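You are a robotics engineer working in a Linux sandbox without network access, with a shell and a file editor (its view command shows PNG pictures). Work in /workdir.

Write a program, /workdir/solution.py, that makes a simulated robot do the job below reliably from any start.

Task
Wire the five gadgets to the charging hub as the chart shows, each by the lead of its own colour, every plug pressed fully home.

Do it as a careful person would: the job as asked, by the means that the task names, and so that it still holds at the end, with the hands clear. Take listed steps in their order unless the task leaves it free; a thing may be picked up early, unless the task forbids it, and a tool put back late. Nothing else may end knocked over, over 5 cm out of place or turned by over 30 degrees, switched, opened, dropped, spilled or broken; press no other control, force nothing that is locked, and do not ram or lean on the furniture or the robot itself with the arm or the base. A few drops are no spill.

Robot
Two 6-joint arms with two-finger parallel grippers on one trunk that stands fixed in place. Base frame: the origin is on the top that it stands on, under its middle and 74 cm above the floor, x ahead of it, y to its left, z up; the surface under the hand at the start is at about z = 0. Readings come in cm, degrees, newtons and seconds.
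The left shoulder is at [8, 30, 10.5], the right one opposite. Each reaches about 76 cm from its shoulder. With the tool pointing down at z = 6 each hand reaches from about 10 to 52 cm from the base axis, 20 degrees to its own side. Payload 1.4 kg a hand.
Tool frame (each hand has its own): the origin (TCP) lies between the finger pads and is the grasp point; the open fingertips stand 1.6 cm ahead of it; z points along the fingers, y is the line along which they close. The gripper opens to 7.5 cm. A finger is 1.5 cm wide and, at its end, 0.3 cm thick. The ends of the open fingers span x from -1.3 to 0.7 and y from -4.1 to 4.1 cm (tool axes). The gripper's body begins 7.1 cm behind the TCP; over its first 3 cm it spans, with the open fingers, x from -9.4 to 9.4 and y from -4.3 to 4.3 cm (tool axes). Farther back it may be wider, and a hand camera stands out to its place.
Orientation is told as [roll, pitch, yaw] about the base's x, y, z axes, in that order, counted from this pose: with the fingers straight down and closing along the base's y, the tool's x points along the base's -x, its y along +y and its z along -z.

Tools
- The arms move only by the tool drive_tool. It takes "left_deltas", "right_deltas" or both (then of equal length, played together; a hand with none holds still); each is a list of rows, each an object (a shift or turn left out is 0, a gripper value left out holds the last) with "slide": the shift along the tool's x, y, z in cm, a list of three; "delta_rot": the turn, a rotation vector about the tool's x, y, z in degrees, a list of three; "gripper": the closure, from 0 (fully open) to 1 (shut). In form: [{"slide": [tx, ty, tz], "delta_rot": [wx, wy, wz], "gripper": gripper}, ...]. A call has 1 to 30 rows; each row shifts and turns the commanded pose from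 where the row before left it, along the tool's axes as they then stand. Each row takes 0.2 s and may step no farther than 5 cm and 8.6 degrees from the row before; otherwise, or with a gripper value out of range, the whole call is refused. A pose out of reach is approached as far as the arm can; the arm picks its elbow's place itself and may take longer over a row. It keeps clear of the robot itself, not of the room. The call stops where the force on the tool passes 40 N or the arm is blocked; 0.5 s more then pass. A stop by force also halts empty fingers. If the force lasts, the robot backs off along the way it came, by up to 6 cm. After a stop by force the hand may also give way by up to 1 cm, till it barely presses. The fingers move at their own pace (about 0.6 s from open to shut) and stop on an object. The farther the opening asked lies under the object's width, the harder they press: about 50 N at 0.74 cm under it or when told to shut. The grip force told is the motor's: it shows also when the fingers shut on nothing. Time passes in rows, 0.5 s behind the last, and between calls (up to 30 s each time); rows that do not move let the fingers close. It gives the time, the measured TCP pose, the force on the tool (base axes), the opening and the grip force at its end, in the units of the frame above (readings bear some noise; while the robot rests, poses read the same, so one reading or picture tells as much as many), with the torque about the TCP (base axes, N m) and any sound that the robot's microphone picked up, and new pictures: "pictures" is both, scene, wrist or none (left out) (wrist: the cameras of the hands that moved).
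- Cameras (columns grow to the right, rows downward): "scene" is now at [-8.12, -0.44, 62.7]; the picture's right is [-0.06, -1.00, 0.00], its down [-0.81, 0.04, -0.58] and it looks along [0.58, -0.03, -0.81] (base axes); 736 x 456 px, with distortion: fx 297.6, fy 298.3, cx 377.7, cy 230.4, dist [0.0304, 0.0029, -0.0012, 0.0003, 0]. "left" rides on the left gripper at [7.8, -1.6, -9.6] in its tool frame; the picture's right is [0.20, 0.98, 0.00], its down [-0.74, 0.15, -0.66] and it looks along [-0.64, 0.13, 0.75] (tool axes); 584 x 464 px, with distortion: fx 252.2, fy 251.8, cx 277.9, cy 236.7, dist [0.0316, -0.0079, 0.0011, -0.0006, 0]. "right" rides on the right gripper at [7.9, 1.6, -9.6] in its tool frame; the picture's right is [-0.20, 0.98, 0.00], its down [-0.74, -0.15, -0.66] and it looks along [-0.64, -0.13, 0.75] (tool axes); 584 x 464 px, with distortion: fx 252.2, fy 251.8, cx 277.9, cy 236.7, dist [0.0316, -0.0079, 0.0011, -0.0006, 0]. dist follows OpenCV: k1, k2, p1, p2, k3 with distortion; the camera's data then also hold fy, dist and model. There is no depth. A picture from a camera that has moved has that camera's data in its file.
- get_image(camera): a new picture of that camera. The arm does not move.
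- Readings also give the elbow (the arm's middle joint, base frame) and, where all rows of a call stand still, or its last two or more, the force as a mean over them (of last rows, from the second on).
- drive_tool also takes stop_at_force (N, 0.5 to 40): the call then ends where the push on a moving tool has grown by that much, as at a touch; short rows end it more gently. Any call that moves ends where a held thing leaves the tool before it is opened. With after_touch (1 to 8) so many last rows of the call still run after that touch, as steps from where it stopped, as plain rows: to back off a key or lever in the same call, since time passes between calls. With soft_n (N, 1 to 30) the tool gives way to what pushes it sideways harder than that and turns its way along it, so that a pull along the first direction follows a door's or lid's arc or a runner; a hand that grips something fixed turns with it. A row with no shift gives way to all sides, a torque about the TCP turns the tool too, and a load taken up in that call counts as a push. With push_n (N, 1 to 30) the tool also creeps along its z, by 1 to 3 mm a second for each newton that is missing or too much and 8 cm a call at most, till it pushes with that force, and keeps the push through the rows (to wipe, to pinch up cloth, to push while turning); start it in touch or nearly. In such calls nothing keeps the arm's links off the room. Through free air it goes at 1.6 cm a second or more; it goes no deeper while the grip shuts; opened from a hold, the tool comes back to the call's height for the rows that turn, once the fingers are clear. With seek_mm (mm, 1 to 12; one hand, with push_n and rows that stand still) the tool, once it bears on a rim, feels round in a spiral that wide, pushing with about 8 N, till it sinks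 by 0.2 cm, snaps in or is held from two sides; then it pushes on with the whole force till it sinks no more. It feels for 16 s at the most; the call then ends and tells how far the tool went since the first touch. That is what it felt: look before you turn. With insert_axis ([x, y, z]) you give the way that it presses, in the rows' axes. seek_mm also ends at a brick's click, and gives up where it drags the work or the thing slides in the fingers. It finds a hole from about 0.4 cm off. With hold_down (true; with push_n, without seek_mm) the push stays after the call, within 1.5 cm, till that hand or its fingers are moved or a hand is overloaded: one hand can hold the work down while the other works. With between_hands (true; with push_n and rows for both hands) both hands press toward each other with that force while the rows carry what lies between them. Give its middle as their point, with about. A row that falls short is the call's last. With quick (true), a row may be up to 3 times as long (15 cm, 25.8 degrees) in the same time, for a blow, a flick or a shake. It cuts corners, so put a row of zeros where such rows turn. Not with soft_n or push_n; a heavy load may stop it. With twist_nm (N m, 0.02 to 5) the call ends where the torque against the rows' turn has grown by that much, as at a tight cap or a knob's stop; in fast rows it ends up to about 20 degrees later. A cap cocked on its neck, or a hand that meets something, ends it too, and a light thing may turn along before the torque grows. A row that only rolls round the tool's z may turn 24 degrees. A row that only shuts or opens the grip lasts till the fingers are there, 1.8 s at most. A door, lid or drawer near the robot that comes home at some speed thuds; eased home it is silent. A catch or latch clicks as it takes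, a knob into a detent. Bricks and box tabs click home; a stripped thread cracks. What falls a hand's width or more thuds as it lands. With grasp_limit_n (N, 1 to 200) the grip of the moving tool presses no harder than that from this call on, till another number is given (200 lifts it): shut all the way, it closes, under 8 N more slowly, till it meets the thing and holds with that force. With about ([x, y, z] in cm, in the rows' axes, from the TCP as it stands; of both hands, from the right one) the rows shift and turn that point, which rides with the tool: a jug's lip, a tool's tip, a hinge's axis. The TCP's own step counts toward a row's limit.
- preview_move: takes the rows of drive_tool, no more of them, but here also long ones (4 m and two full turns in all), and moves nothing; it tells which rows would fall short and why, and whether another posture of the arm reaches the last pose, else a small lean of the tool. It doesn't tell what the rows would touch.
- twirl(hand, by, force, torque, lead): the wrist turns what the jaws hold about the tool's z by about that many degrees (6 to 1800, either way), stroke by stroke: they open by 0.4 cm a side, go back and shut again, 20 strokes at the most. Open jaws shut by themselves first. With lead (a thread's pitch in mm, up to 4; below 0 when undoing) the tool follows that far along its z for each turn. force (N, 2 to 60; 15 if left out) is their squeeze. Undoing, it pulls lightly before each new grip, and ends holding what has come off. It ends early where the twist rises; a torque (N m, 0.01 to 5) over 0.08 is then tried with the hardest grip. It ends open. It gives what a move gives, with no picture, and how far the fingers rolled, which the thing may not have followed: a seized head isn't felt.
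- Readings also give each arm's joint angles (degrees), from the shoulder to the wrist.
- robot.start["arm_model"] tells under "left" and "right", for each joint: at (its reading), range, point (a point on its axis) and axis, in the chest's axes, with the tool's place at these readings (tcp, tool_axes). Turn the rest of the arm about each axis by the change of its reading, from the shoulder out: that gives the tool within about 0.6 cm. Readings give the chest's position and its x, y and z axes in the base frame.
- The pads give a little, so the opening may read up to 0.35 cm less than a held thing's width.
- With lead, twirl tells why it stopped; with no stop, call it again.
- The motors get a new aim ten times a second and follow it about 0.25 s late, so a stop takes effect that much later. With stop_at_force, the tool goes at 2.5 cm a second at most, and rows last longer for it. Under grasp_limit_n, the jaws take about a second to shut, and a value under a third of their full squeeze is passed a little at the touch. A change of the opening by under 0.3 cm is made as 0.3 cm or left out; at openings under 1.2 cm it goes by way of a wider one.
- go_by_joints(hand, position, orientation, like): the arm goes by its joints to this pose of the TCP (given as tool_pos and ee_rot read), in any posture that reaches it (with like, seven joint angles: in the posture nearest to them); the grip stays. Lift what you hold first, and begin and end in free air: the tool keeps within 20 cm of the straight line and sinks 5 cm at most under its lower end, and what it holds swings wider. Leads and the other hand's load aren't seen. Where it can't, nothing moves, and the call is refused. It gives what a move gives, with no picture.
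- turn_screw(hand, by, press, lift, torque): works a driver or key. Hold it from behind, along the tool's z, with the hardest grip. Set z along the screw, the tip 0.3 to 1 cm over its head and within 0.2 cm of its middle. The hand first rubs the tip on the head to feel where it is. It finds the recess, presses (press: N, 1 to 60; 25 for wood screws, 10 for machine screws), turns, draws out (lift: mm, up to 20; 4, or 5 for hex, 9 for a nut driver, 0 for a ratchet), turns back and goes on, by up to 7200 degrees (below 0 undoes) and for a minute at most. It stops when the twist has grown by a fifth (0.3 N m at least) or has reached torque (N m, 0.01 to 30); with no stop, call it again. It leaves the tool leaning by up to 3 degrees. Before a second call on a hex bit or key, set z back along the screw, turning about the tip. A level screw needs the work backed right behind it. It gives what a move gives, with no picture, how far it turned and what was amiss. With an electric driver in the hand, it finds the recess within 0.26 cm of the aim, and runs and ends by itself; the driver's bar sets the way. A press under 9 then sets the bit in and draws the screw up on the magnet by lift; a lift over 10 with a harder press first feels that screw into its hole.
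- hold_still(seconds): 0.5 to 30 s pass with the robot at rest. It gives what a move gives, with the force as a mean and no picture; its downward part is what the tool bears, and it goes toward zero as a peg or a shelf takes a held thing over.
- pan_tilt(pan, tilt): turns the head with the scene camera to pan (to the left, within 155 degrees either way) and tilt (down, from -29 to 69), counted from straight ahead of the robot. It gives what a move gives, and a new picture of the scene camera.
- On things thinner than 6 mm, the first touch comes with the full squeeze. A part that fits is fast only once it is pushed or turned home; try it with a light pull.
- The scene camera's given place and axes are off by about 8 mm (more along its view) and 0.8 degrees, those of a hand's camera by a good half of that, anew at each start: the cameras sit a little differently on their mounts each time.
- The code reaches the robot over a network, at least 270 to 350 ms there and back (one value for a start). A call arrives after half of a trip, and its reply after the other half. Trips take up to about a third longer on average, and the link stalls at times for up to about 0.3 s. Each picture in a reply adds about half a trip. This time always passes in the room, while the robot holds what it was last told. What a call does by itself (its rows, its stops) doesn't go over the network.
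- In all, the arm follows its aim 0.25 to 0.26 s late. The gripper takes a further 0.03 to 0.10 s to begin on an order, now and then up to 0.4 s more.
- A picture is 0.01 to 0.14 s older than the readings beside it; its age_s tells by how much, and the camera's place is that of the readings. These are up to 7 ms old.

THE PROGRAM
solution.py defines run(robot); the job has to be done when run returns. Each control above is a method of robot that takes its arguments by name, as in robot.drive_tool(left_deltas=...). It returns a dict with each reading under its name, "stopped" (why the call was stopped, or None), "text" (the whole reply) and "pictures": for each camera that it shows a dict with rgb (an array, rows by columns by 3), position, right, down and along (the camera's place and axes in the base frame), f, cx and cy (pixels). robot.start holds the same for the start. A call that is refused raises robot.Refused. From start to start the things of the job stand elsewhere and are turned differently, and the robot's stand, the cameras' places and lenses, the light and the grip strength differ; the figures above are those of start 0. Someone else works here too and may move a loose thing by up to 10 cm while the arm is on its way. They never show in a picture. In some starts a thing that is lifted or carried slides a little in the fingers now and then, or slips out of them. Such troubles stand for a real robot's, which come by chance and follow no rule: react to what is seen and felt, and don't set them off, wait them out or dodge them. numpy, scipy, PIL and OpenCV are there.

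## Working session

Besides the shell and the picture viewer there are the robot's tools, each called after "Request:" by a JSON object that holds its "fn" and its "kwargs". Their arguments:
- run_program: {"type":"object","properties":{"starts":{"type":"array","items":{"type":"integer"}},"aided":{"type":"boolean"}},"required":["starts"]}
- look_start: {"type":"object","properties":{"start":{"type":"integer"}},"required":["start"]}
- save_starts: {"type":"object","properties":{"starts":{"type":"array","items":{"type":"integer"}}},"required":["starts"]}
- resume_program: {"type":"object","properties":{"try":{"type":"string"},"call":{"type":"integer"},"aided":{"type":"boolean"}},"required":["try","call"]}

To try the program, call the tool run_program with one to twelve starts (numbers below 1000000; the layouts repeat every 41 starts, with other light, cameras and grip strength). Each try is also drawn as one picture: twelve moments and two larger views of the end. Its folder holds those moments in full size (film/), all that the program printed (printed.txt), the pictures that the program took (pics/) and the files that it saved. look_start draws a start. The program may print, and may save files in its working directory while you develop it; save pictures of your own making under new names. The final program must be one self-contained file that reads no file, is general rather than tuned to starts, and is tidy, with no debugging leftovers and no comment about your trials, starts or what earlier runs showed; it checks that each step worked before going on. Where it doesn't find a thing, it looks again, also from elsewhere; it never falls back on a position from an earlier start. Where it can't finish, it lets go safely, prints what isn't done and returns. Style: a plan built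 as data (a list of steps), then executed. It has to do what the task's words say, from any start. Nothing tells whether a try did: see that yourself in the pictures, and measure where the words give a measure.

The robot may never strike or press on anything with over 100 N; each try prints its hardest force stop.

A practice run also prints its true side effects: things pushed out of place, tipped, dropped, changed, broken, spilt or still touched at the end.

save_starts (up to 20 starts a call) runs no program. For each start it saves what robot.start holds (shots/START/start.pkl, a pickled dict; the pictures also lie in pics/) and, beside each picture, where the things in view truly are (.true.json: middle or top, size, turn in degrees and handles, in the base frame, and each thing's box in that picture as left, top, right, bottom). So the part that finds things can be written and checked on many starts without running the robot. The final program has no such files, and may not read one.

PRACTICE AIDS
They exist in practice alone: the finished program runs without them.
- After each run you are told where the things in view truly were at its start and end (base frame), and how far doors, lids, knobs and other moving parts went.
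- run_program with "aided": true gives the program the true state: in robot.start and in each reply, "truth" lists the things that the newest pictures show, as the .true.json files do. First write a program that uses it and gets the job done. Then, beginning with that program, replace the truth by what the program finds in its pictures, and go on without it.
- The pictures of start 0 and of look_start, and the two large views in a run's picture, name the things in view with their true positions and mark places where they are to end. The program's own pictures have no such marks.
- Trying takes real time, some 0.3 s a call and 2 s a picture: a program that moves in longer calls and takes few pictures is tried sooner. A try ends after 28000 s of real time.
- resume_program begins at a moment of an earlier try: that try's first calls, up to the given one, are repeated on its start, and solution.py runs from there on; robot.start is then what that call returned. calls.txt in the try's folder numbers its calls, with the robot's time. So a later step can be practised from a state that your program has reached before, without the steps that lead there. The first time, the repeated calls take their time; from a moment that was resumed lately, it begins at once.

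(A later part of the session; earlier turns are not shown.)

```bash
cd /workdir && ls && wc -l parts/*.py
```

```text
F0.pkl
V0.pkl
__pycache__
build.py
cal0.pkl
cal0.py
calls.pkl
dbg.py
devhead.py
devlib.py
ds.py
faces.py
fake.py
final.py
fiterr.py
gauge2.py
geo.py
kin.py
last.py
lg.py
log.txt
mont.py
parts
pics
prog.py
res.sh
runs
sfm.py
shots
show.sh
solution.py
start0
t2.py
t_cal.py
t_face.py
t_sur.py
t_tip.py
t_val.py
tips.py
tr.py
v
x.py
   22 parts/p0_head.py
  173 parts/p1_kin.py
  184 parts/p2_view.py
  332 parts/p3_things.py
  107 parts/p4_faces.py
  248 parts/p5_motion.py
  139 parts/p6_station.py
  195 parts/p7_gadgets.py
  244 parts/p8_plugs.py
   73 parts/p9_run.py
 1717 total
```

```bash
cd /workdir && cat parts/p0_head.py parts/p1_kin.py parts/p2_view.py
```

```text
"""Wires five gadgets to a charging hub as the wall chart shows.

The head camera finds the chart, the hub, the gadgets and the plugs.  Both arms are calibrated
against what their own cameras see.  The gadgets are stood against the rail behind them, which
takes the push, and every plug is then picked up, lined up with its socket by the hand's camera
and pressed until it snaps home.  Lengths are in cm, angles in degrees, forces in newtons.
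"""
import functools
import itertools
import re
from dataclasses import dataclass, replace

import cv2
import numpy as np
from PIL import Image, ImageDraw, ImageFont
from scipy.optimize import least_squares, minimize
from scipy.spatial.transform import Rotation


class Trouble(Exception):
    """A step did not work; it may be tried again after a new look."""


# ---------------------------------------------------------------- kinematics

SIDE = {"left": 1.0, "right": -1.0}
SHOULDER, UPPER_ARM, FOREARM, CRANK, WRIST = 2.0, 26.4, 24.5, 6.0, 7.4
TCP_FROM_WRIST = np.array([4.4, 0.0, 16.6])
JOINT_LOW = np.array([-145, -84, 6, -85, -85, -115.0])
JOINT_HIGH = np.array([145, 114, 170, 85, 85, 115.0])
STIFFNESS = np.radians([8000, 8000, 8000, 1000, 1000, 1000.0])  # N cm per degree
DOWN = np.diag([-1.0, 1.0, -1.0])
UP = np.array([0.0, 0.0, 1.0])


def rx(angle):
    c, s = np.cos(np.radians(angle)), np.sin(np.radians(angle))
    return np.array([[1, 0, 0], [0, c, -s], [0, s, c]])


def ry(angle):
    c, s = np.cos(np.radians(angle)), np.sin(np.radians(angle))
    return np.array([[c, 0, s], [0, 1, 0], [-s, 0, c]])


def rz(angle):
    c, s = np.cos(np.radians(angle)), np.sin(np.radians(angle))
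    return np.array([[c, -s, 0], [s, c, 0], [0, 0, 1]])


def turn(vector):
    return cv2.Rodrigues(np.radians(np.asarray(vector, float)))[0]


def turn_vector(matrix):
    return Rotation.from_matrix(matrix).as_rotvec(degrees=True)


def wrap(angle):
    return (angle + 180) % 360 - 180


def along(heading):
    return rz(heading)[:, 0]


def bearing(vector):
    return np.degrees(np.arctan2(vector[1], vector[0]))


def distance(a, b):
    """Distance on the table."""
    return np.hypot(a[0] - b[0], a[1] - b[1])


def aim(heading, tilt):
    """Tool axes with the fingers raised by tilt from straight down toward the heading."""
    return rz(heading) @ ry(-tilt) @ DOWN


def arm_base(hand):
    return np.array([6.0, 30.0 * SIDE[hand], 10.5])


def arm_links(hand, q):
    """The arm's corner points from the shoulder to the wrist, and the tool's axes."""
    axes = rz(q[0])
    shoulder = arm_base(hand) + axes[:, 0] * SHOULDER
    axes = axes @ ry(q[1])
    elbow = shoulder + axes[:, 2] * UPPER_ARM
    axes = axes @ ry(q[2])
    crank = elbow - axes[:, 0] * CRANK
    forearm_end = crank + axes[:, 2] * FOREARM
    axes = axes @ ry(q[3])
    wrist = forearm_end + axes[:, 2] * WRIST
    return np.array([shoulder, elbow, crank, forearm_end, wrist]), axes @ rx(q[4]) @ rz(q[5])


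def forward(hand, q):
    points, axes = arm_links(hand, q)
    return points[-1] + axes @ TCP_FROM_WRIST, axes


def inverse(hand, position, axes):
    """Joint angles for a tool pose with the wrist ahead of the arm's base, or None."""
    wrist = position - axes @ TCP_FROM_WRIST - arm_base(hand)
    swing = bearing(wrist)
    m = rz(-swing) @ axes
    pitch = (np.degrees(np.arctan2(m[0, 2], m[2, 2])) + 60) % 360 - 60
    out = np.hypot(wrist[0], wrist[1]) - SHOULDER - WRIST * np.sin(np.radians(pitch))
    up = wrist[2] - WRIST * np.cos(np.radians(pitch))
    lower = np.hypot(FOREARM, CRANK)
    cosine = (out ** 2 + up ** 2 - UPPER_ARM ** 2 - lower ** 2) / (2 * UPPER_ARM * lower)
    if abs(cosine) > 0.97:
        return None
    bend = np.arccos(cosine)
    shoulder = np.degrees(np.arctan2(out, up) - np.arctan2(lower * np.sin(bend), UPPER_ARM + lower * cosine))
    elbow = np.degrees(bend + np.arctan2(CRANK, FOREARM))
    return np.array([swing, shoulder, elbow, pitch - shoulder - elbow,
                     np.degrees(np.arcsin(np.clip(-m[1, 2], -1, 1))), np.degrees(np.arctan2(m[1, 0], m[1, 1]))])


def read_joints(reply, hand):
    j, s = reply[hand + "_joint angles"], SIDE[hand]
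    return np.array([-s * j[0], j[1], j[3], j[4], -s * (j[5] - 90), -s * j[6]])


def read_pose(reply, hand):
    axes = Rotation.from_euler("xyz", reply[hand + "_ee_rot"], degrees=True).as_matrix() @ DOWN
    return np.array(reply[hand + "_tool_pos"], float), axes


class ArmModel:
    """Maps an arm's joint readings to where its tool and its camera truly are."""

    # joint zeros, camera turn, camera shift, base shift, base tilt
    SPREAD = np.array([2.0] * 3 + [3.0] * 3 + [0.4] * 3 + [0.3] * 3 + [0.8] * 3 + [0.7] * 2)

    def __init__(self, hand, start):
        self.hand = hand
        self.errors = np.zeros(len(self.SPREAD))
        position, axes = read_pose(start, hand)
        view = View(start["pictures"][hand])
        self.mount = axes.T @ (view.position - position), axes.T @ view.axes

    def base(self):
        tilt = turn([*self.errors[15:17], 0])
        return arm_base(self.hand) + self.errors[12:15] - tilt @ arm_base(self.hand), tilt

    def tool(self, q):
        shift, tilt = self.base()
        position, axes = forward(self.hand, q + self.errors[:6])
        return shift + tilt @ position, tilt @ axes

    def links(self, q):
        shift, tilt = self.base()
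        points, axes = arm_links(self.hand, q + self.errors[:6])
        return shift + points @ tilt.T, tilt @ axes

    def camera_in_tool(self):
        return self.mount[0] + self.errors[9:12], turn(self.errors[6:9]) @ self.mount[1]

    def camera(self, q):
        position, axes = self.tool(q)
        offset, camera_axes = self.camera_in_tool()
        return position + axes @ offset, axes @ camera_axes

    def joints(self, position, axes):
        """The readings at which the tool truly has this pose, or None if it is out of reach."""
        shift, tilt = self.base()
        q = inverse(self.hand, tilt.T @ (position - shift), tilt.T @ axes)
        if q is None:
            return None
        q = q - self.errors[:6]
        return q if (q > JOINT_LOW).all() and (q < JOINT_HIGH).all() else None

    def lead_for_force(self, q, force, point):
        """How far each joint must be told beyond q to push with this force at this point of the tool."""
        poses = [self.tool(q + nudge) for nudge in np.vstack([np.zeros(6), 0.01 * np.eye(6)])]
        places = np.array([position + axes @ point for position, axes in poses])
        return (places[1:] - places[0]) @ force / np.radians(0.01) / STIFFNESS


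class HeadModel:
    """Corrects the given place of the head camera for how it sits on its mount."""

    SPREAD = np.array([0.7] * 3 + [0.6, 0.6, 1.0])

    def __init__(self):
        self.errors = np.zeros(len(self.SPREAD))

    def camera(self, picture):
        view = View(picture)
        return view.position + view.axes @ self.errors[3:], view.axes @ turn(self.errors[:3])


# ---------------------------------------------------------------- cameras and calibration

class View:
    """A picture with the place it was taken from."""

    def __init__(self, picture, pose=None):
        self.picture = picture
        self.rgb = np.ascontiguousarray(picture["rgb"])
        self.lens = np.array([[picture["f"], 0, picture["cx"]],
                              [0, picture.get("fy", picture["f"]), picture["cy"]], [0, 0, 1.0]])
        self.dist = np.array(picture.get("dist", [0] * 5), float)
        if pose is None:
            u, _, v = np.linalg.svd(np.array([picture["right"], picture["down"], picture["along"]], float).T)
            pose = np.array(picture["position"], float), u @ v
        self.position, self.axes = pose

    def project(self, points):
        local = (points - self.position) @ self.axes
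        depth = np.maximum(local[..., 2], 1e-3)
        x, y = np.clip(local[..., 0] / depth, -3, 3), np.clip(local[..., 1] / depth, -3, 3)
        k1, k2, p1, p2, k3 = self.dist
        r = np.minimum(x * x + y * y, 3.0)
        gain = 1 + r * (k1 + r * (k2 + r * k3))
        u = x * gain + 2 * p1 * x * y + p2 * (r + 2 * x * x)
        v = y * gain + 2 * p2 * x * y + p1 * (r + 2 * y * y)
        pixels = np.stack([self.lens[0, 0] * u + self.lens[0, 2], self.lens[1, 1] * v + self.lens[1, 2]], -1)
        return np.where(local[..., 2:] > 1.0, pixels, -1000.0)

    def local_rays(self, pixels):
        flat = cv2.undistortPoints(np.array(pixels, float).reshape(-1, 1, 2), self.lens, self.dist)[:, 0]
        rays = np.c_[flat, np.ones(len(flat))]
        return rays / np.linalg.norm(rays, axis=1, keepdims=True)

    def on_level(self, pixels, height):
        """Where the rays through these pixels cross a level plane."""
        rays = self.local_rays(pixels) @ self.axes.T
        return self.position + rays * ((height - self.position[2]) / np.minimum(rays[:, 2:], -1e-3))

    def sample(self, points, image=None, outside=0):
        """The picture (or a map laid over it) at a grid of points."""
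        pixels = self.project(points).astype(np.float32)
        return cv2.remap(self.rgb if image is None else image, pixels, None, cv2.INTER_LINEAR,
                         borderMode=cv2.BORDER_CONSTANT, borderValue=(outside,) * 4)

    def shows(self, points, border=0):
        pixels = self.project(points)
        return ((pixels >= border) & (pixels < np.array(self.rgb.shape[1::-1]) - border)).all(-1)


def plane_grid(origin, across, down, across_steps, down_steps):
    return origin + across_steps[None, :, None] * across + down_steps[:, None, None] * down


def matched_rays(views):
    """Features seen in two views: the two view numbers and the two rays in camera axes."""
    sift = cv2.SIFT_create(nfeatures=1500, contrastThreshold=0.012, enable_precise_upscale=True)
    features = []
    for view in views:
        grey = cv2.normalize(cv2.cvtColor(view.rgb, cv2.COLOR_RGB2GRAY), None, 0, 255, cv2.NORM_MINMAX)
        points, marks = sift.detectAndCompute(grey, None)
        marks = np.sqrt(marks / marks.sum(1, keepdims=True))
        features.append((view.local_rays([p.pt for p in points]), marks))
    found = []
    for a, b in itertools.combinations(range(len(views)), 2):
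        likeness = features[a][1] @ features[b][1].T
        rows = np.arange(len(likeness))
        best = likeness.argmax(1)
        first = likeness[rows, best]
        mutual = likeness.argmax(0)[best] == rows
        likeness[rows, best] = 0
        keep = mutual & (1 - first < 0.6 * (1 - likeness.max(1)))
        ray_a, ray_b = features[a][0][keep], features[b][0][best[keep]]
        miss = epipolar_miss(ray_a @ views[a].axes.T, ray_b @ views[b].axes.T, views[b].position - views[a].position)
        keep = (abs(miss) < 9) & (np.linalg.norm(ray_a - ray_b, axis=1) > 0.02)  # the hand's own fingers stand still
        if keep.sum() < 12:
            continue
        ray_a, ray_b = ray_a[keep], ray_b[keep]
        _, agree = cv2.findEssentialMat(ray_a[:, :2] / ray_a[:, 2:], ray_b[:, :2] / ray_b[:, 2:], np.eye(3),
                                        cv2.RANSAC, 0.99, 0.005)
        if agree is not None and agree.sum() >= 10:
            keep = agree[:, 0] > 0
            found.append(np.c_[np.full((keep.sum(), 2), (a, b)), ray_a[keep], ray_b[keep]])
    if not found:
        raise Trouble("the cameras have nothing in common to calibrate by")
    found = np.vstack(found)
    return found[:, 0].astype(int), found[:, 1].astype(int), found[:, 2:5], found[:, 5:]


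def epipolar_miss(ray_a, ray_b, baseline):
    """The angle by which two rays miss each other."""
    baseline = baseline / np.maximum(np.linalg.norm(baseline, axis=-1, keepdims=True), 1e-6)
    normal_a, normal_b = np.cross(baseline, ray_a), np.cross(baseline, ray_b)
    return np.degrees((normal_a * ray_b).sum(1) / np.sqrt((normal_a ** 2 + normal_b ** 2).sum(1) + 1e-6))


def crossing_points(place_a, ray_a, place_b, ray_b):
    cosine = (ray_a * ray_b).sum(1)
    baseline = place_b - place_a
    reach = ((baseline * ray_a).sum(1) - cosine * (baseline * ray_b).sum(1)) / (1 - cosine ** 2 + 1e-9)
    return place_a + ray_a * reach[:, None]


def find_table(points):
    """Picks out the points of the lowest well-filled plane near z = 0."""
    near = (abs(points[:, 2]) < 4) & (points[:, 0] > 5) & (points[:, 0] < 70)
    best, best_score = near, -np.inf
    for slope in itertools.product(np.arange(-0.04, 0.041, 0.005), repeat=2):
        height = points[near, 2] - points[near, :2] @ slope
        counts, edges = np.histogram(height, np.arange(-8, 8, 0.1))
        score = np.convolve(counts, [1, 2, 3, 3, 2, 1, 0, -1, -2, -2, -2], "full")[2:2 + len(counts)]
        if score.max() > best_score:
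            best_score = score.max()
            best = near & (abs(points[:, 2] - points[:, :2] @ slope - edges[score.argmax()]) < 0.5)
    return best


def calibrate(shots):
    """Fits the errors of the models so that all pictures agree and the table lies at z = 0.

    Each shot is (model, what the model needs to place the camera, picture).
    """
    models = list(dict.fromkeys(model for model, _, _ in shots))
    starts = np.cumsum([0] + [len(model.SPREAD) for model in models])
    play = [[0.02] * 6 if isinstance(model, HeadModel) else [0.2] * 3 + [0.07] * 3 for model, _, _ in shots]
    spread = np.concatenate([model.SPREAD for model in models] + play)
    a, b, local_a, local_b = matched_rays([View(picture, model.camera(at)) for model, at, picture in shots])

    def model_poses(values):
        for model, start in zip(models, starts):
            model.errors = values[start:start + len(model.SPREAD)].copy()
        poses = [model.camera(at) for model, at, _ in shots]
        return np.array([pose[0] for pose in poses]), np.array([pose[1] for pose in poses])

    def pose_slopes(values):
        places, axes = model_poses(values)
        slopes = np.c_[np.zeros((6 * len(shots), starts[-1])), np.eye(6 * len(shots))]
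        for k in range(starts[-1]):
            new_places, new_axes = model_poses(values + 1e-3 * np.eye(len(values))[k])
            slopes[:, k] = np.c_[turn_vector(new_axes @ axes.transpose(0, 2, 1)), new_places - places].ravel() / 1e-3
        return slopes

    def sight_lines(values):
        places, axes = model_poses(values)
        loose = values[starts[-1]:].reshape(-1, 6)
        places, axes = places + loose[:, 3:], Rotation.from_rotvec(loose[:, :3], degrees=True).as_matrix() @ axes
        return [places[a], np.einsum("nij,nj->ni", axes[a], local_a), places[b], np.einsum("nij,nj->ni", axes[b], local_b)]

    def misses(lines):
        return np.stack([epipolar_miss(lines[1], lines[3], lines[2] - lines[0]), crossing_points(*lines)[:, 2]])

    values = np.zeros(len(spread))
    on_table = np.zeros(len(a), bool)
    columns = np.c_[6 * a[:, None] + np.arange(6), 6 * b[:, None] + np.arange(6)]
    for step, width in enumerate([3, 2, 1, 0.6, 0.3, 0.2, 0.15, 0.15, 0.15, 0.12, 0.12, 0.12, 0.12]):
        lines = sight_lines(values)
        miss = misses(lines)
        points = crossing_points(*lines)
        blur = np.radians(0.12) * np.linalg.norm(points - lines[0], axis=1) / np.linalg.norm(
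            np.cross(lines[1], lines[3]), axis=1) + 0.05
        if step == 7:
            sharp = (abs(miss[0]) < 0.3) & (blur < 0.4)
            on_table[sharp] = find_table(points[sharp])
        slopes = []
        for end, k in itertools.product((0, 2), range(6)):
            moved = list(lines)
            if k < 3:
                moved[end + 1] = lines[end + 1] @ turn(1e-3 * np.eye(3)[k]).T
            else:
                moved[end] = lines[end] + 1e-3 * np.eye(3)[k - 3]
            slopes.append((misses(moved) - miss) / 1e-3)
        slopes = np.stack(slopes, -1)
        weight = np.stack([0.3 / (width ** 2 + miss[0] ** 2),
                           0.3 * on_table / (blur ** 2 + (miss[1] ** 2 if step > 7 else 0))])
        normal, pull = np.zeros((6 * len(shots),) * 2), np.zeros(6 * len(shots))
        np.add.at(normal, (columns[:, :, None], columns[:, None, :]), np.einsum("kn,kni,knj->nij", weight, slopes, slopes))
        np.add.at(pull, columns, np.einsum("kn,kni->ni", weight * miss, slopes))
        chain = pose_slopes(values)
        values = values - np.linalg.solve(chain.T @ normal @ chain + np.diag(spread ** -2.0),
                                          chain.T @ pull + values / spread ** 2)
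    good = abs(misses(sight_lines(values))[0]) < 0.25
    calibrate.debug = values[starts[-1]:].reshape(-1, 6), np.bincount(np.r_[a[good], b[good]], minlength=len(shots)), points, on_table, good  #DEV
    return np.bincount(np.r_[a[good], b[good]], minlength=len(shots))
```

```bash
cd /workdir && cat parts/p3_things.py parts/p4_faces.py
```

```text
# ---------------------------------------------------------------- the things and how they look

def block(x0, x1, width, z0, z1):
    return np.array(list(itertools.product((x0, x1), (-width / 2, width / 2), (z0, z1))), float)


def drum(radius, z0, z1):
    return np.array([radius * along(a) + z * UP for a in range(0, 360, 30) for z in (z0, z1)])


@dataclass(frozen=True)
class Face:
    """A printed side of a thing.  Its marks are (text, y, height on the side, width, height, ink)."""
    origin: tuple
    up: tuple
    width: float
    marks: tuple  # ink is above 0 if lighter than the ground, below 0 if darker


@dataclass(frozen=True)
class Body:
    """A thing with sockets.  Its x runs from the face, through its middle, to its back."""
    name: str
    depth: float
    width: float
    height: float
    solids: tuple  # the parts that have its colour
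    socket: str
    lettering: tuple
    socket_ys: tuple = (0.0,)

    @property
    def face(self):
        sockets = tuple((text, y, SOCKET_HEIGHT, *look) for y in self.socket_ys for text, *look in SOCKET_MARKS[self.socket])
        return Face((-self.depth / 2, 0, 0), (0, 0, 1), self.width, self.lettering + sockets)


@dataclass(frozen=True)
class PlugShape:
    """A plug.  Its x runs toward the metal tip and is 0 at the front of the handle."""
    width: float
    height: float
    length: float
    tip: float
    tip_width: float


SOCKET_HEIGHT = 2.8
RAIL_HEIGHT = 4.0
PORT_OFFSETS = {1: 7.2, 2: 3.6, 3: 0.0, 4: -3.6, 5: -7.2}
SOCKET_MARKS = {"wide": (("box", 1.5, 0.75, 0.5), ("box", 1.32, 0.57, 0.0)),
                "flat": (("box", 1.1, 0.5, 0.4), ("box", 0.88, 0.32, -0.7)),
                "round": (("dot", 0.8, 0.8, 0.4), ("dot", 0.58, 0.58, -0.7))}
PLUGS = {"wide": PlugShape(1.8, 1.0, 2.7, 0.9, 1.2),
         "flat": PlugShape(1.4, 0.9, 2.7, 0.7, 0.8),
         "round": PlugShape(1.2, 1.1, 2.7, 1.0, 0.55)}
HUB = Body("hub", 7.8, 19.6, 5.8, (block(-3.9, 3.9, 19.6, 0, 5.8),), "wide",
           tuple((str(n), y, 4.8, 0.6 if n == 1 else 0.95, 1.65, 1) for n, y in PORT_OFFSETS.items()),
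           tuple(PORT_OFFSETS.values()))
HUB_TOP = Face((0, 0, HUB.height), (1, 0, 0), HUB.width,
               (("USB CHARGING HUB  60 W", 0, 2.4, 13.7, 0.8, 0.8),
                *((str(n), y, -1.7, 1.0 if n == 1 else 1.5, 2.8, 1) for n, y in PORT_OFFSETS.items())))
GADGETS = {
    "red": Body("pocket radio", 6.0, 11.0, 8.5, (block(-3, 3, 11, 0, 7.5),), "round",
                (("RADIO", 0, 4.68, 4.83, 1.12, 1), ("5V IN", 0, 1.17, 2.4, 0.75, 1), ("box", 0, 6.47, 9.28, 1.0, 0.8),
                 *(("box", y, 1.2 + 0.5 * k, 2.4, 0.18, -0.6) for y in (-3.5, 3.5) for k in range(7)))),
    "blue": Body("battery pack", 8.5, 7.2, 13.8, (block(-4.25, 4.25, 7.2, 0, 11.2),), "flat",
                 (("BATTERY", 0, 4.68, 5.55, 0.92, 1), ("5V IN", 0, 1.17, 2.4, 0.75, 1), ("40000 mAh", 0, 8.17, 4.2, 0.62, 0.7))),
    "white": Body("wifi router", 6.5, 8.0, 14.5, (block(-3.25, 3.25, 8, 0, 9.7),), "flat",
                  (("ROUTER", 0, 4.67, 6.08, 1.08, -1), ("5V IN", 0, 1.17, 2.4, 0.75, -0.7), ("WIFI", 0, 6.67, 2.62, 0.92, -0.7),
                   *(("dot", y, 8.02, 0.43, 0.43, -0.8) for y in (1.53, 0.42, -0.71, -1.83)))),
    "yellow": Body("emergency lantern", 8.2, 8.2, 15.0, (block(-4.1, 4.1, 8.2, 0, 5.8), drum(3.9, 13.2, 14.4)), "round",
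                   (("LANTERN", 0, 4.66, 6.25, 0.92, -1), ("5V IN", 0, 1.17, 2.4, 0.75, -0.7))),
    "green": Body("mosquito trap", 8.8, 8.8, 13.5, (block(-4.4, 4.4, 8.8, 0, 5.8), drum(3.9, 11.7, 12.9)), "flat",
                  (("TRAP", 0, 4.67, 4.35, 1.15, 1), ("5V IN", 0, 1.17, 2.4, 0.75, 1)))}

WOOD = np.array([0.8, 0.56])  # the table's green and blue as shares of its red
# Colours as multiples of the table's own colour, which cancels the light and the camera's cast.
TINTS = {"red": (0.8, 0.33, 0.44), "blue": (0.28, 0.55, 1.35), "green": (0.45, 1.05, 0.97),
         "yellow": (1.3, 1.3, 0.55), "white": (1.2, 1.42, 1.92)}


def placed(points, pose):
    return points @ rz(pose[2]).T + [pose[0], pose[1], 0]


def ramp(value, low, high):
    return np.clip((value - low) / (high - low), 0, 1)


def shares_against(relative):
    light = relative.mean(2)
    chroma = (relative - light[..., None]) / (light[..., None] + 0.03)
    shares = {}
    for colour, tint in TINTS.items():
        direction = np.array(tint, np.float32) / np.float32(np.mean(tint)) - 1
        size = np.linalg.norm(direction)
        toward = chroma @ (direction / size)
        aside = np.sqrt(np.maximum((chroma ** 2).sum(2) - toward ** 2, 0))
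        shares[colour] = ramp(toward - 1.7 * np.maximum(aside - 0.04, 0), 0, size) * ramp(light, 0.12, 0.25)
    strong = np.max([shares[colour] for colour in TINTS if colour != "white"], 0)
    shares["grey"] = shares["white"] * (1 - ramp(shares["blue"], 0.5, 0.75))
    shares["white"] = shares["grey"] * ramp(relative[..., 0], 0.45, 0.75)
    shares["bright white"] = shares["grey"] * ramp(relative[..., 0], 0.85, 1.05)
    brown = np.maximum(chroma[..., 0] - chroma[..., 2], 0)
    shares["dark"] = (1 - ramp(light + brown, 0.5, 0.65)) * (1 - ramp(strong, 0.4, 0.7))
    return {name: share.astype(np.float32) for name, share in shares.items()}


def colour_shares(view, centre, radius):
    """For each colour, how much of it every pixel holds.  The table round the centre is the reference."""
    steps = np.linspace(-radius, radius, 70)
    grid = plane_grid(np.array([centre[0], centre[1], 0]), along(0), along(90), steps, steps)
    table = view.sample(grid)[view.shows(grid, 2)].astype(np.float32)
    table = table[(abs(table[:, 1:] - table[:, :1] * WOOD) < table[:, :1] * [0.12, 0.17]).all(1) & (table[:, 0] > 55)]
    if len(table) < 20:
        raise Trouble("the table is not in the picture")
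    relative = view.rgb / np.median(table, axis=0)
    smooth = cv2.blur(relative, (3, 3))
    bare = (np.ptp(smooth, axis=2) < 0.16 * smooth.mean(2)) & (smooth.mean(2) > 0.45)
    bare = cv2.erode(bare.astype(np.float32), np.ones((5, 5)))
    nearby = (cv2.GaussianBlur(relative * bare[..., None], (0, 0), 14) + 0.05) / (
        cv2.GaussianBlur(bare, (0, 0), 14)[..., None] + 0.05)
    return shares_against(relative / nearby)


def evidence(shares, colour):
    """+1 where a pixel has the colour, -1 where it shows bare table, 0 where something else may hide it."""
    other = np.max([shares[name] for name in (*TINTS, "dark") if name != colour], 0)
    own = ramp(shares[colour], 0.3, 0.7) if colour in ("white", "blue") else ramp(shares[colour], 0.2, 0.55)
    return own - (1 - own) * (1 - ramp(other, 0.35, 0.7))


def covered(view, solids, grow=0):
    """The pixels that these convex solids cover."""
    mask = np.zeros(view.rgb.shape[:2], np.uint8)
    for solid in solids:
        pixels = view.project(solid)
        pixels = pixels[pixels[:, 0] > -999]
        if len(pixels) > 2:
            cv2.fillConvexPoly(mask, cv2.convexHull(np.round(pixels).astype(np.int32)), 1)
    return cv2.dilate(mask, np.ones((2 * grow + 1,) * 2, np.uint8)) > 0


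class Outline:
    """Sums a map over the outline of a convex solid, smoothly in the solid's place."""

    STEPS = (np.arange(24) + 0.5) / 24

    def __init__(self, view, values):
        self.view = view
        self.rows = np.cumsum(values, 1, dtype=np.float32) - values / 2

    def total(self, solid):
        corners = cv2.convexHull(self.view.project(solid).astype(np.float32))[:, 0]
        edges = np.roll(corners, -1, 0) - corners
        points = (corners[:, None] + edges[:, None] * self.STEPS[:, None]).astype(np.float32)
        sums = cv2.remap(self.rows, points, None, cv2.INTER_LINEAR, borderMode=cv2.BORDER_REPLICATE)
        return float(sums.mean(1) @ edges[:, 1])


def best_fit(score, start, steps, rounds=120):
    start = np.array(start, float)
    result = minimize(lambda x: -score(x), start, method="Nelder-Mead",
                      options={"initial_simplex": np.vstack([start, start + np.diag(steps)]), "maxfev": rounds})
    return result.x, -result.fun


def fit_outlines(parts, pose, steps):
    """The pose on the table at which the parts, each (Outline, solid), cover most of their colours."""
    return best_fit(lambda p: sum(outline.total(placed(solid, p)) for outline, solid in parts), pose, steps)


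def area(view, solid):
    return cv2.contourArea(cv2.convexHull(view.project(solid).astype(np.float32)))


def find_body(view, values, body, x_range, y_range):
    """The pose of the hub or a gadget in a head view, or None."""
    xs, ys = np.arange(*x_range), np.arange(*y_range)
    inner = np.vstack([solid.mean(0) + (solid - solid.mean(0)) * k for solid in body.solids for k in (0.4, 0.8)])
    score = np.mean([view.sample(plane_grid(point, along(0), along(90), xs, ys), values) for point in inner], 0)
    row, column = np.unravel_index(score.argmax(), score.shape)
    outline = Outline(view, values)
    parts = [(outline, solid) for solid in body.solids]
    if body is HUB:
        place, total = best_fit(lambda p: outline.total(placed(body.solids[0], (*p, 0))), (xs[column], ys[row]), (1, 1))
        pose = np.r_[place, 0.0]
    else:
        pose, total = max((fit_outlines(parts, (xs[column], ys[row], h), (1, 1, 8)) for h in (-25, 0, 25)),
                          key=lambda fit: fit[1])
        if abs(body.depth - body.width) < 0.5:
            pose[2] = (pose[2] + 45) % 90 - 45
    return pose if total > 0.25 * sum(area(view, placed(solid, pose)) for solid in body.solids) else None


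def plug_solids(shape):
    """Handle and metal tip of a plug that lies on the table."""
    middle = shape.height / 2
    return (block(-shape.length, 0, shape.width - 0.1, 0.08, shape.height - 0.03),
            block(0.15, shape.tip, shape.tip_width, middle - 0.2, middle + 0.2))


def plug_kernel(cell):
    """Answers to a plug's handle in a map from above: filled, and bare on either side."""
    steps = np.arange(-round(3 / cell), round(3 / cell) + 1) * cell
    x, y = np.meshgrid(abs(steps), abs(steps))
    handle = (x < 1.3) & (y < 0.6)
    beside = (x < 2.2) & (y > 1.3) & (y < 1.9)
    return handle / handle.sum() - 0.8 * beside / beside.sum()


@dataclass
class Sighting:
    """A plug as one picture shows it."""
    pose: np.ndarray
    quality: float  # about 1 for a clear plug with a lead behind it
    breadth: float  # the width of its handle

    @property
    def middle(self):
        return self.pose[:2] - 1.35 * along(self.pose[2])[:2]


def lead_behind(view, own, middle, heading):
    """How plainly a lead runs back from a handle with this middle and heading."""
    steps = np.arange(0.6, 2.9, 0.25)
    lines = np.array([[middle - 1.9 * along(heading) - step * along(heading + bend) + rise * step * UP for step in steps]
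                      for bend in range(-30, 31, 6) for rise in (-0.1, 0.2)])
    return np.sort(view.sample(lines, own), 1)[:, :6].mean(1).max()


def find_plugs(view, shares, colour, shape, hidden, x_range, y_range, cell, count):
    """The likeliest plugs of one colour that lie on the table, best first."""
    own = np.where(hidden, np.float32(0), shares[colour])
    xs, ys = np.arange(*x_range, cell), np.arange(*y_range, cell)
    above = view.sample(plane_grid(0.6 * UP, along(0), along(90), xs, ys),
                        np.minimum(own, shares["bright white"]) if colour == "white" else own)
    kernel = plug_kernel(cell).astype(np.float32)
    centre = (len(kernel) - 1) / 2
    headings = np.arange(0, 180, 15)
    scores = np.array([cv2.filter2D(above, -1, cv2.warpAffine(
        kernel, cv2.getRotationMatrix2D((centre, centre), -float(h), 1), kernel.shape)) for h in headings])
    best = scores.max(0)
    metal = Outline(view, shares["grey"] - 0.4 - (own if colour != "white" else 0))
    handle, tip = plug_solids(shape)
    found = []
    for _ in range(count):
        row, column = np.unravel_index(best.argmax(), best.shape)
        strength = best[row, column]
        if strength < 0.2:
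            break
        cv2.circle(best, (int(column), int(row)), int(1.5 / cell), 0, -1)
        middle = np.array([xs[column], ys[row], 0.5])
        heading = headings[scores[:, row, column].argmax()]
        heading = max((heading, heading + 180), key=lambda h: lead_behind(view, own, middle, h))
        level = max(np.percentile(view.sample(plane_grid(
            middle, along(heading), along(heading + 90), np.linspace(-1, 1, 9), np.linspace(-0.4, 0.4, 5)), own), 50), 0.3)
        filled = np.minimum(own / level, 1)
        coloured = Outline(view, np.where(hidden, -0.3, 2 * filled - 1))
        pose, total = fit_outlines([(coloured, handle), (metal, tip)],
                                   (*(middle + 1.35 * along(heading))[:2], heading), (0.3, 0.3, 8))
        middle = placed(np.array([-1.35, 0, 0.5]), pose)
        section = view.sample(plane_grid(middle, along(pose[2]), along(pose[2] + 90),
                                         np.linspace(-0.8, 0.8, 9), np.arange(-1.6, 1.65, 0.1)), own / level)
        quality = (min(total / area(view, placed(handle, pose)) / 0.6, 1) * min(strength / 0.4, 1)
                   * (0.5 + 0.5 * min(lead_behind(view, own, middle, pose[2]) / 0.2, 1)))
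        sighting = Sighting(np.array([*pose[:2], wrap(pose[2])]), quality, 0.1 * np.median(section.sum(0)) * level ** 0.5)
        if all(distance(sighting.middle, other.middle) > 1.1 for other in found):
            found.append(sighting)
    return sorted(found, key=lambda sighting: -sighting.quality)


def find_wall(view, shares, hub):
    """The y at which the table ends on the left, or at which the view does."""
    ys = np.arange(hub[1] + 25, hub[1] + 70, 0.5)
    grid = plane_grid(np.zeros(3), along(90), along(0), ys, np.arange(15.0, 70))
    bare = (view.sample(grid, np.max(list(shares.values()), 0), outside=1) < 0.3).mean(0)
    return ys[bare > 0.2].max() if (bare > 0.2).any() else ys[0]


def read_chart(view, shares, hub):
    """The port of each colour: the chart has one row a port, each with a bar in the lead's colour."""
    grid = plane_grid(np.array([hub[0] + HUB.depth, hub[1], 0]), along(90), ry(30) @ UP,
                      np.arange(45, -45, -0.25), np.arange(55, 3, -0.25))
    bars = {}
    for colour in ("red", "blue", "green", "yellow"):
        filled = cv2.blur(view.sample(grid, np.maximum(evidence(shares, colour), 0)), (90, 15))[:-28]
        if filled.max() < 0.15:
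            return None
        bars[colour] = np.unravel_index(filled.argmax(), filled.shape)
    order = sorted(bars, key=bars.get)
    rows, columns = np.array([bars[colour] for colour in order]).T
    gaps = np.diff(rows)
    if np.ptp(columns) > 25 or gaps.min() < 12:
        return None
    if gaps.max() > 1.5 * gaps.min():
        order.insert(gaps.argmax() + 1, "white")
    else:  # the white row is the first or the last: it is where one more number tag stands
        grey = cv2.GaussianBlur(view.sample(grid).mean(2).astype(np.float32), (0, 0), 2)
        middle = int(np.median(columns))

        def tag_strip(row):
            return cv2.getRectSubPix(grey, (60, 21), (middle - 105.0, float(row)))

        usual = np.mean([tag_strip(row) for row in rows], 0)
        above, below = (cv2.matchTemplate(tag_strip(row), usual, cv2.TM_CCOEFF_NORMED).item()
                        for row in (rows[0] - gaps.mean(), rows[-1] + gaps.mean()))
        order.insert(0 if above > below else 4, "white")
    return {colour: port for port, colour in enumerate(order, 1)}


def body_hull(body, pose):
    return placed(block(-body.depth / 2, body.depth / 2, body.width, 0, body.height), pose)


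def rail_x(hub):
    return hub[0] + HUB.depth / 2


def find_gadget(view, shares, colour, hub):
    values = evidence(shares, colour)
    rail = block(rail_x(hub), rail_x(hub) + 1, 100, 0, RAIL_HEIGHT) + [0, hub[1], 0]
    values[covered(view, [rail]) & (values < 0)] = 0
    rows, columns = np.mgrid[:values.shape[0], :values.shape[1]]
    floor = view.on_level(np.c_[columns.ravel(), rows.ravel()], 0).reshape(*values.shape, 3)
    if colour == "white":  # the chart's stand and the walls are white as well
        values[(floor[..., 0] > rail_x(hub) + 4) | (abs(floor[..., 1] - hub[1]) > 46)] = 0
    return find_body(view, values, GADGETS[colour], (hub[0] - 24, hub[0] + (5 if colour == "white" else 22)),
                     (hub[1] - 56, hub[1] + 48))



# ---------------------------------------------------------------- measuring finely

CELL = 0.07  # the size of a pixel in the map of a face


def stencil(text):
    if text == "box":
        return np.ones((40, 40), np.float32)
    image = Image.new("L", (1400, 120))
    if text == "dot":
        ImageDraw.Draw(image).ellipse((10, 10, 90, 90), 255)
    else:
        ImageDraw.Draw(image).text((10, 10), text, 255, ImageFont.load_default(80), stroke_width=2)
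    return np.asarray(image.crop(image.getbbox()), np.float32) / 255


def face_steps(face, more_across=0.0, more_down=0.0):
    """The y of each column and the height of each row in the map of a face."""
    top = max(z + height / 2 for _, _, z, _, height, _ in face.marks) + 0.15
    bottom = min(z - height / 2 for _, _, z, _, height, _ in face.marks) - 0.25
    columns, rows = round((face.width / 2 - 0.45) / CELL) + round(more_across / CELL), round(more_down / CELL)
    return -CELL * np.arange(-columns, columns + 1), top - CELL * np.arange(-rows, round((top - bottom) / CELL) + rows)


@functools.cache
def face_ink(face):
    ys, zs = face_steps(face)
    fine = np.zeros((5 * len(zs), 5 * len(ys)), np.float32)
    for text, y, z, width, height, ink in face.marks:
        left, top, columns, rows = np.round(np.array(
            [ys[0] + CELL / 2 - y - width / 2, zs[0] + CELL / 2 - z - height / 2, width, height]) * 5 / CELL).astype(int)
        patch = fine[top:top + rows, left:left + columns]
        patch += (ink - patch) * cv2.resize(stencil(text), (columns, rows), interpolation=cv2.INTER_AREA)
    return cv2.resize(fine, (len(ys), len(zs)), interpolation=cv2.INTER_AREA)


def face_match(view, hidden, face, pose, across, down):
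    """How well the face fits the picture for each shift from this pose: rows downward, columns to the right."""
    origin = placed(np.array(face.origin), pose)
    grid = plane_grid(origin, along(pose[2] + 90), rz(pose[2]) @ face.up, *face_steps(face, across, down))
    grey = view.sample(grid, cv2.cvtColor(view.rgb, cv2.COLOR_RGB2GRAY))
    ground = cv2.medianBlur(grey, 51 if face is HUB_TOP else 31).astype(np.float32)
    marks = np.clip((grey - ground) / (ground + 40), -0.45, 0.6) * view.sample(grid, (~hidden).astype(np.float32))
    pixel = np.linalg.norm(origin - view.position) / view.lens[0, 0]
    ink = cv2.GaussianBlur(face_ink(face), (0, 0), 0.8 * pixel / CELL)
    ink -= ink.mean()
    energy = cv2.matchTemplate(marks * marks, np.ones_like(ink), cv2.TM_CCORR) + 1e-3 * ink.size
    return cv2.matchTemplate(marks, ink, cv2.TM_CCORR) / np.sqrt(energy * (ink * ink).sum())


def peak(values):
    """How far from the middle of a row of cells it peaks."""
    k = np.clip(values.argmax(), 1, len(values) - 2)
    a, b, c = values[k - 1:k + 2]
    return CELL * (k + np.clip(0.5 * (a - c) / min(a - 2 * b + c, -1e-9), -1, 1) - (len(values) - 1) / 2)


def face_shift(looks, face, pose, across, down):
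    """How far within its plane a face lies from its supposed place in some (view, hidden) looks, and how well it fits."""
    matches = np.array([face_match(*look, face, pose, across, down) for look in looks])
    total = (np.maximum(matches, 0) ** 2).sum(0)
    row, column = np.unravel_index(total.argmax(), total.shape)
    shift = -peak(total[row]) * along(90) - peak(total[:, column]) * np.array(face.up)
    return rz(pose[2]) @ shift, matches[:, row, column].max()


def locate(view, hidden, body, pose):
    """The pose near this one at which a gadget's face best fits a picture from above, and how well it fits."""
    def fits(values):
        trial = np.array([*(pose + values[0] * along(pose[2]))[:2], pose[2] + values[1]])
        trial[:2] += body.depth / 2 * (along(trial[2]) - along(pose[2]))[:2]
        return trial, face_match(view, hidden, body.face, trial, 2.0, 0)[0]

    def score(values):
        return fits(values)[1].max()

    start = max(itertools.product(np.arange(-1.75, 1.8, 0.35), (0, -7, 7, -14, 14)), key=score)
    found, match = fits(best_fit(score, start, (0.2, 3), 40)[0])
    found[:2] -= peak(match) * along(found[2] + 90)[:2]
    return found, match.max()


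def find_held(view, shares, colour, shape, pose):
    """Corrects the pose (place, axes) of a plug in the hand by its outline from behind; also gives the fit."""
    half, rise = shape.width / 2 - 0.04, shape.height / 2 - 0.03
    seen = np.array([(x, y, z) for y in (-half, half) for x, z in ((-shape.length, -rise), (-shape.length, rise), (-0.05, rise))])

    def moved(values):
        return pose[0] + pose[1] @ values[:3], pose[1] @ ry(values[3])

    def solid(values):
        place, axes = moved(values)
        return place + seen @ axes.T

    own = cv2.blur(shares[colour], (2, 2))
    level = max(np.percentile(own[covered(view, [solid(np.zeros(4))])], 70), 0.25)
    outline = Outline(view, 2 * ramp(own, 0.25 * level, 0.75 * level).astype(np.float32) - 1)
    size = area(view, solid(np.zeros(4)))

    def score(values):
        return outline.total(solid(values)) / size - 0.01 * ((values / [0.3, 0.4, 0.4, 4]) ** 2).sum()

    values, fit = max((best_fit(score, (0, 0, z, 0), (0.2, 0.1, 0.1, 3), 200) for z in (0, -0.4, 0.4)), key=lambda fit: fit[1])
    note("held", values, round(fit, 2), round(level, 2))  #DEV
    return moved(values), fit
```

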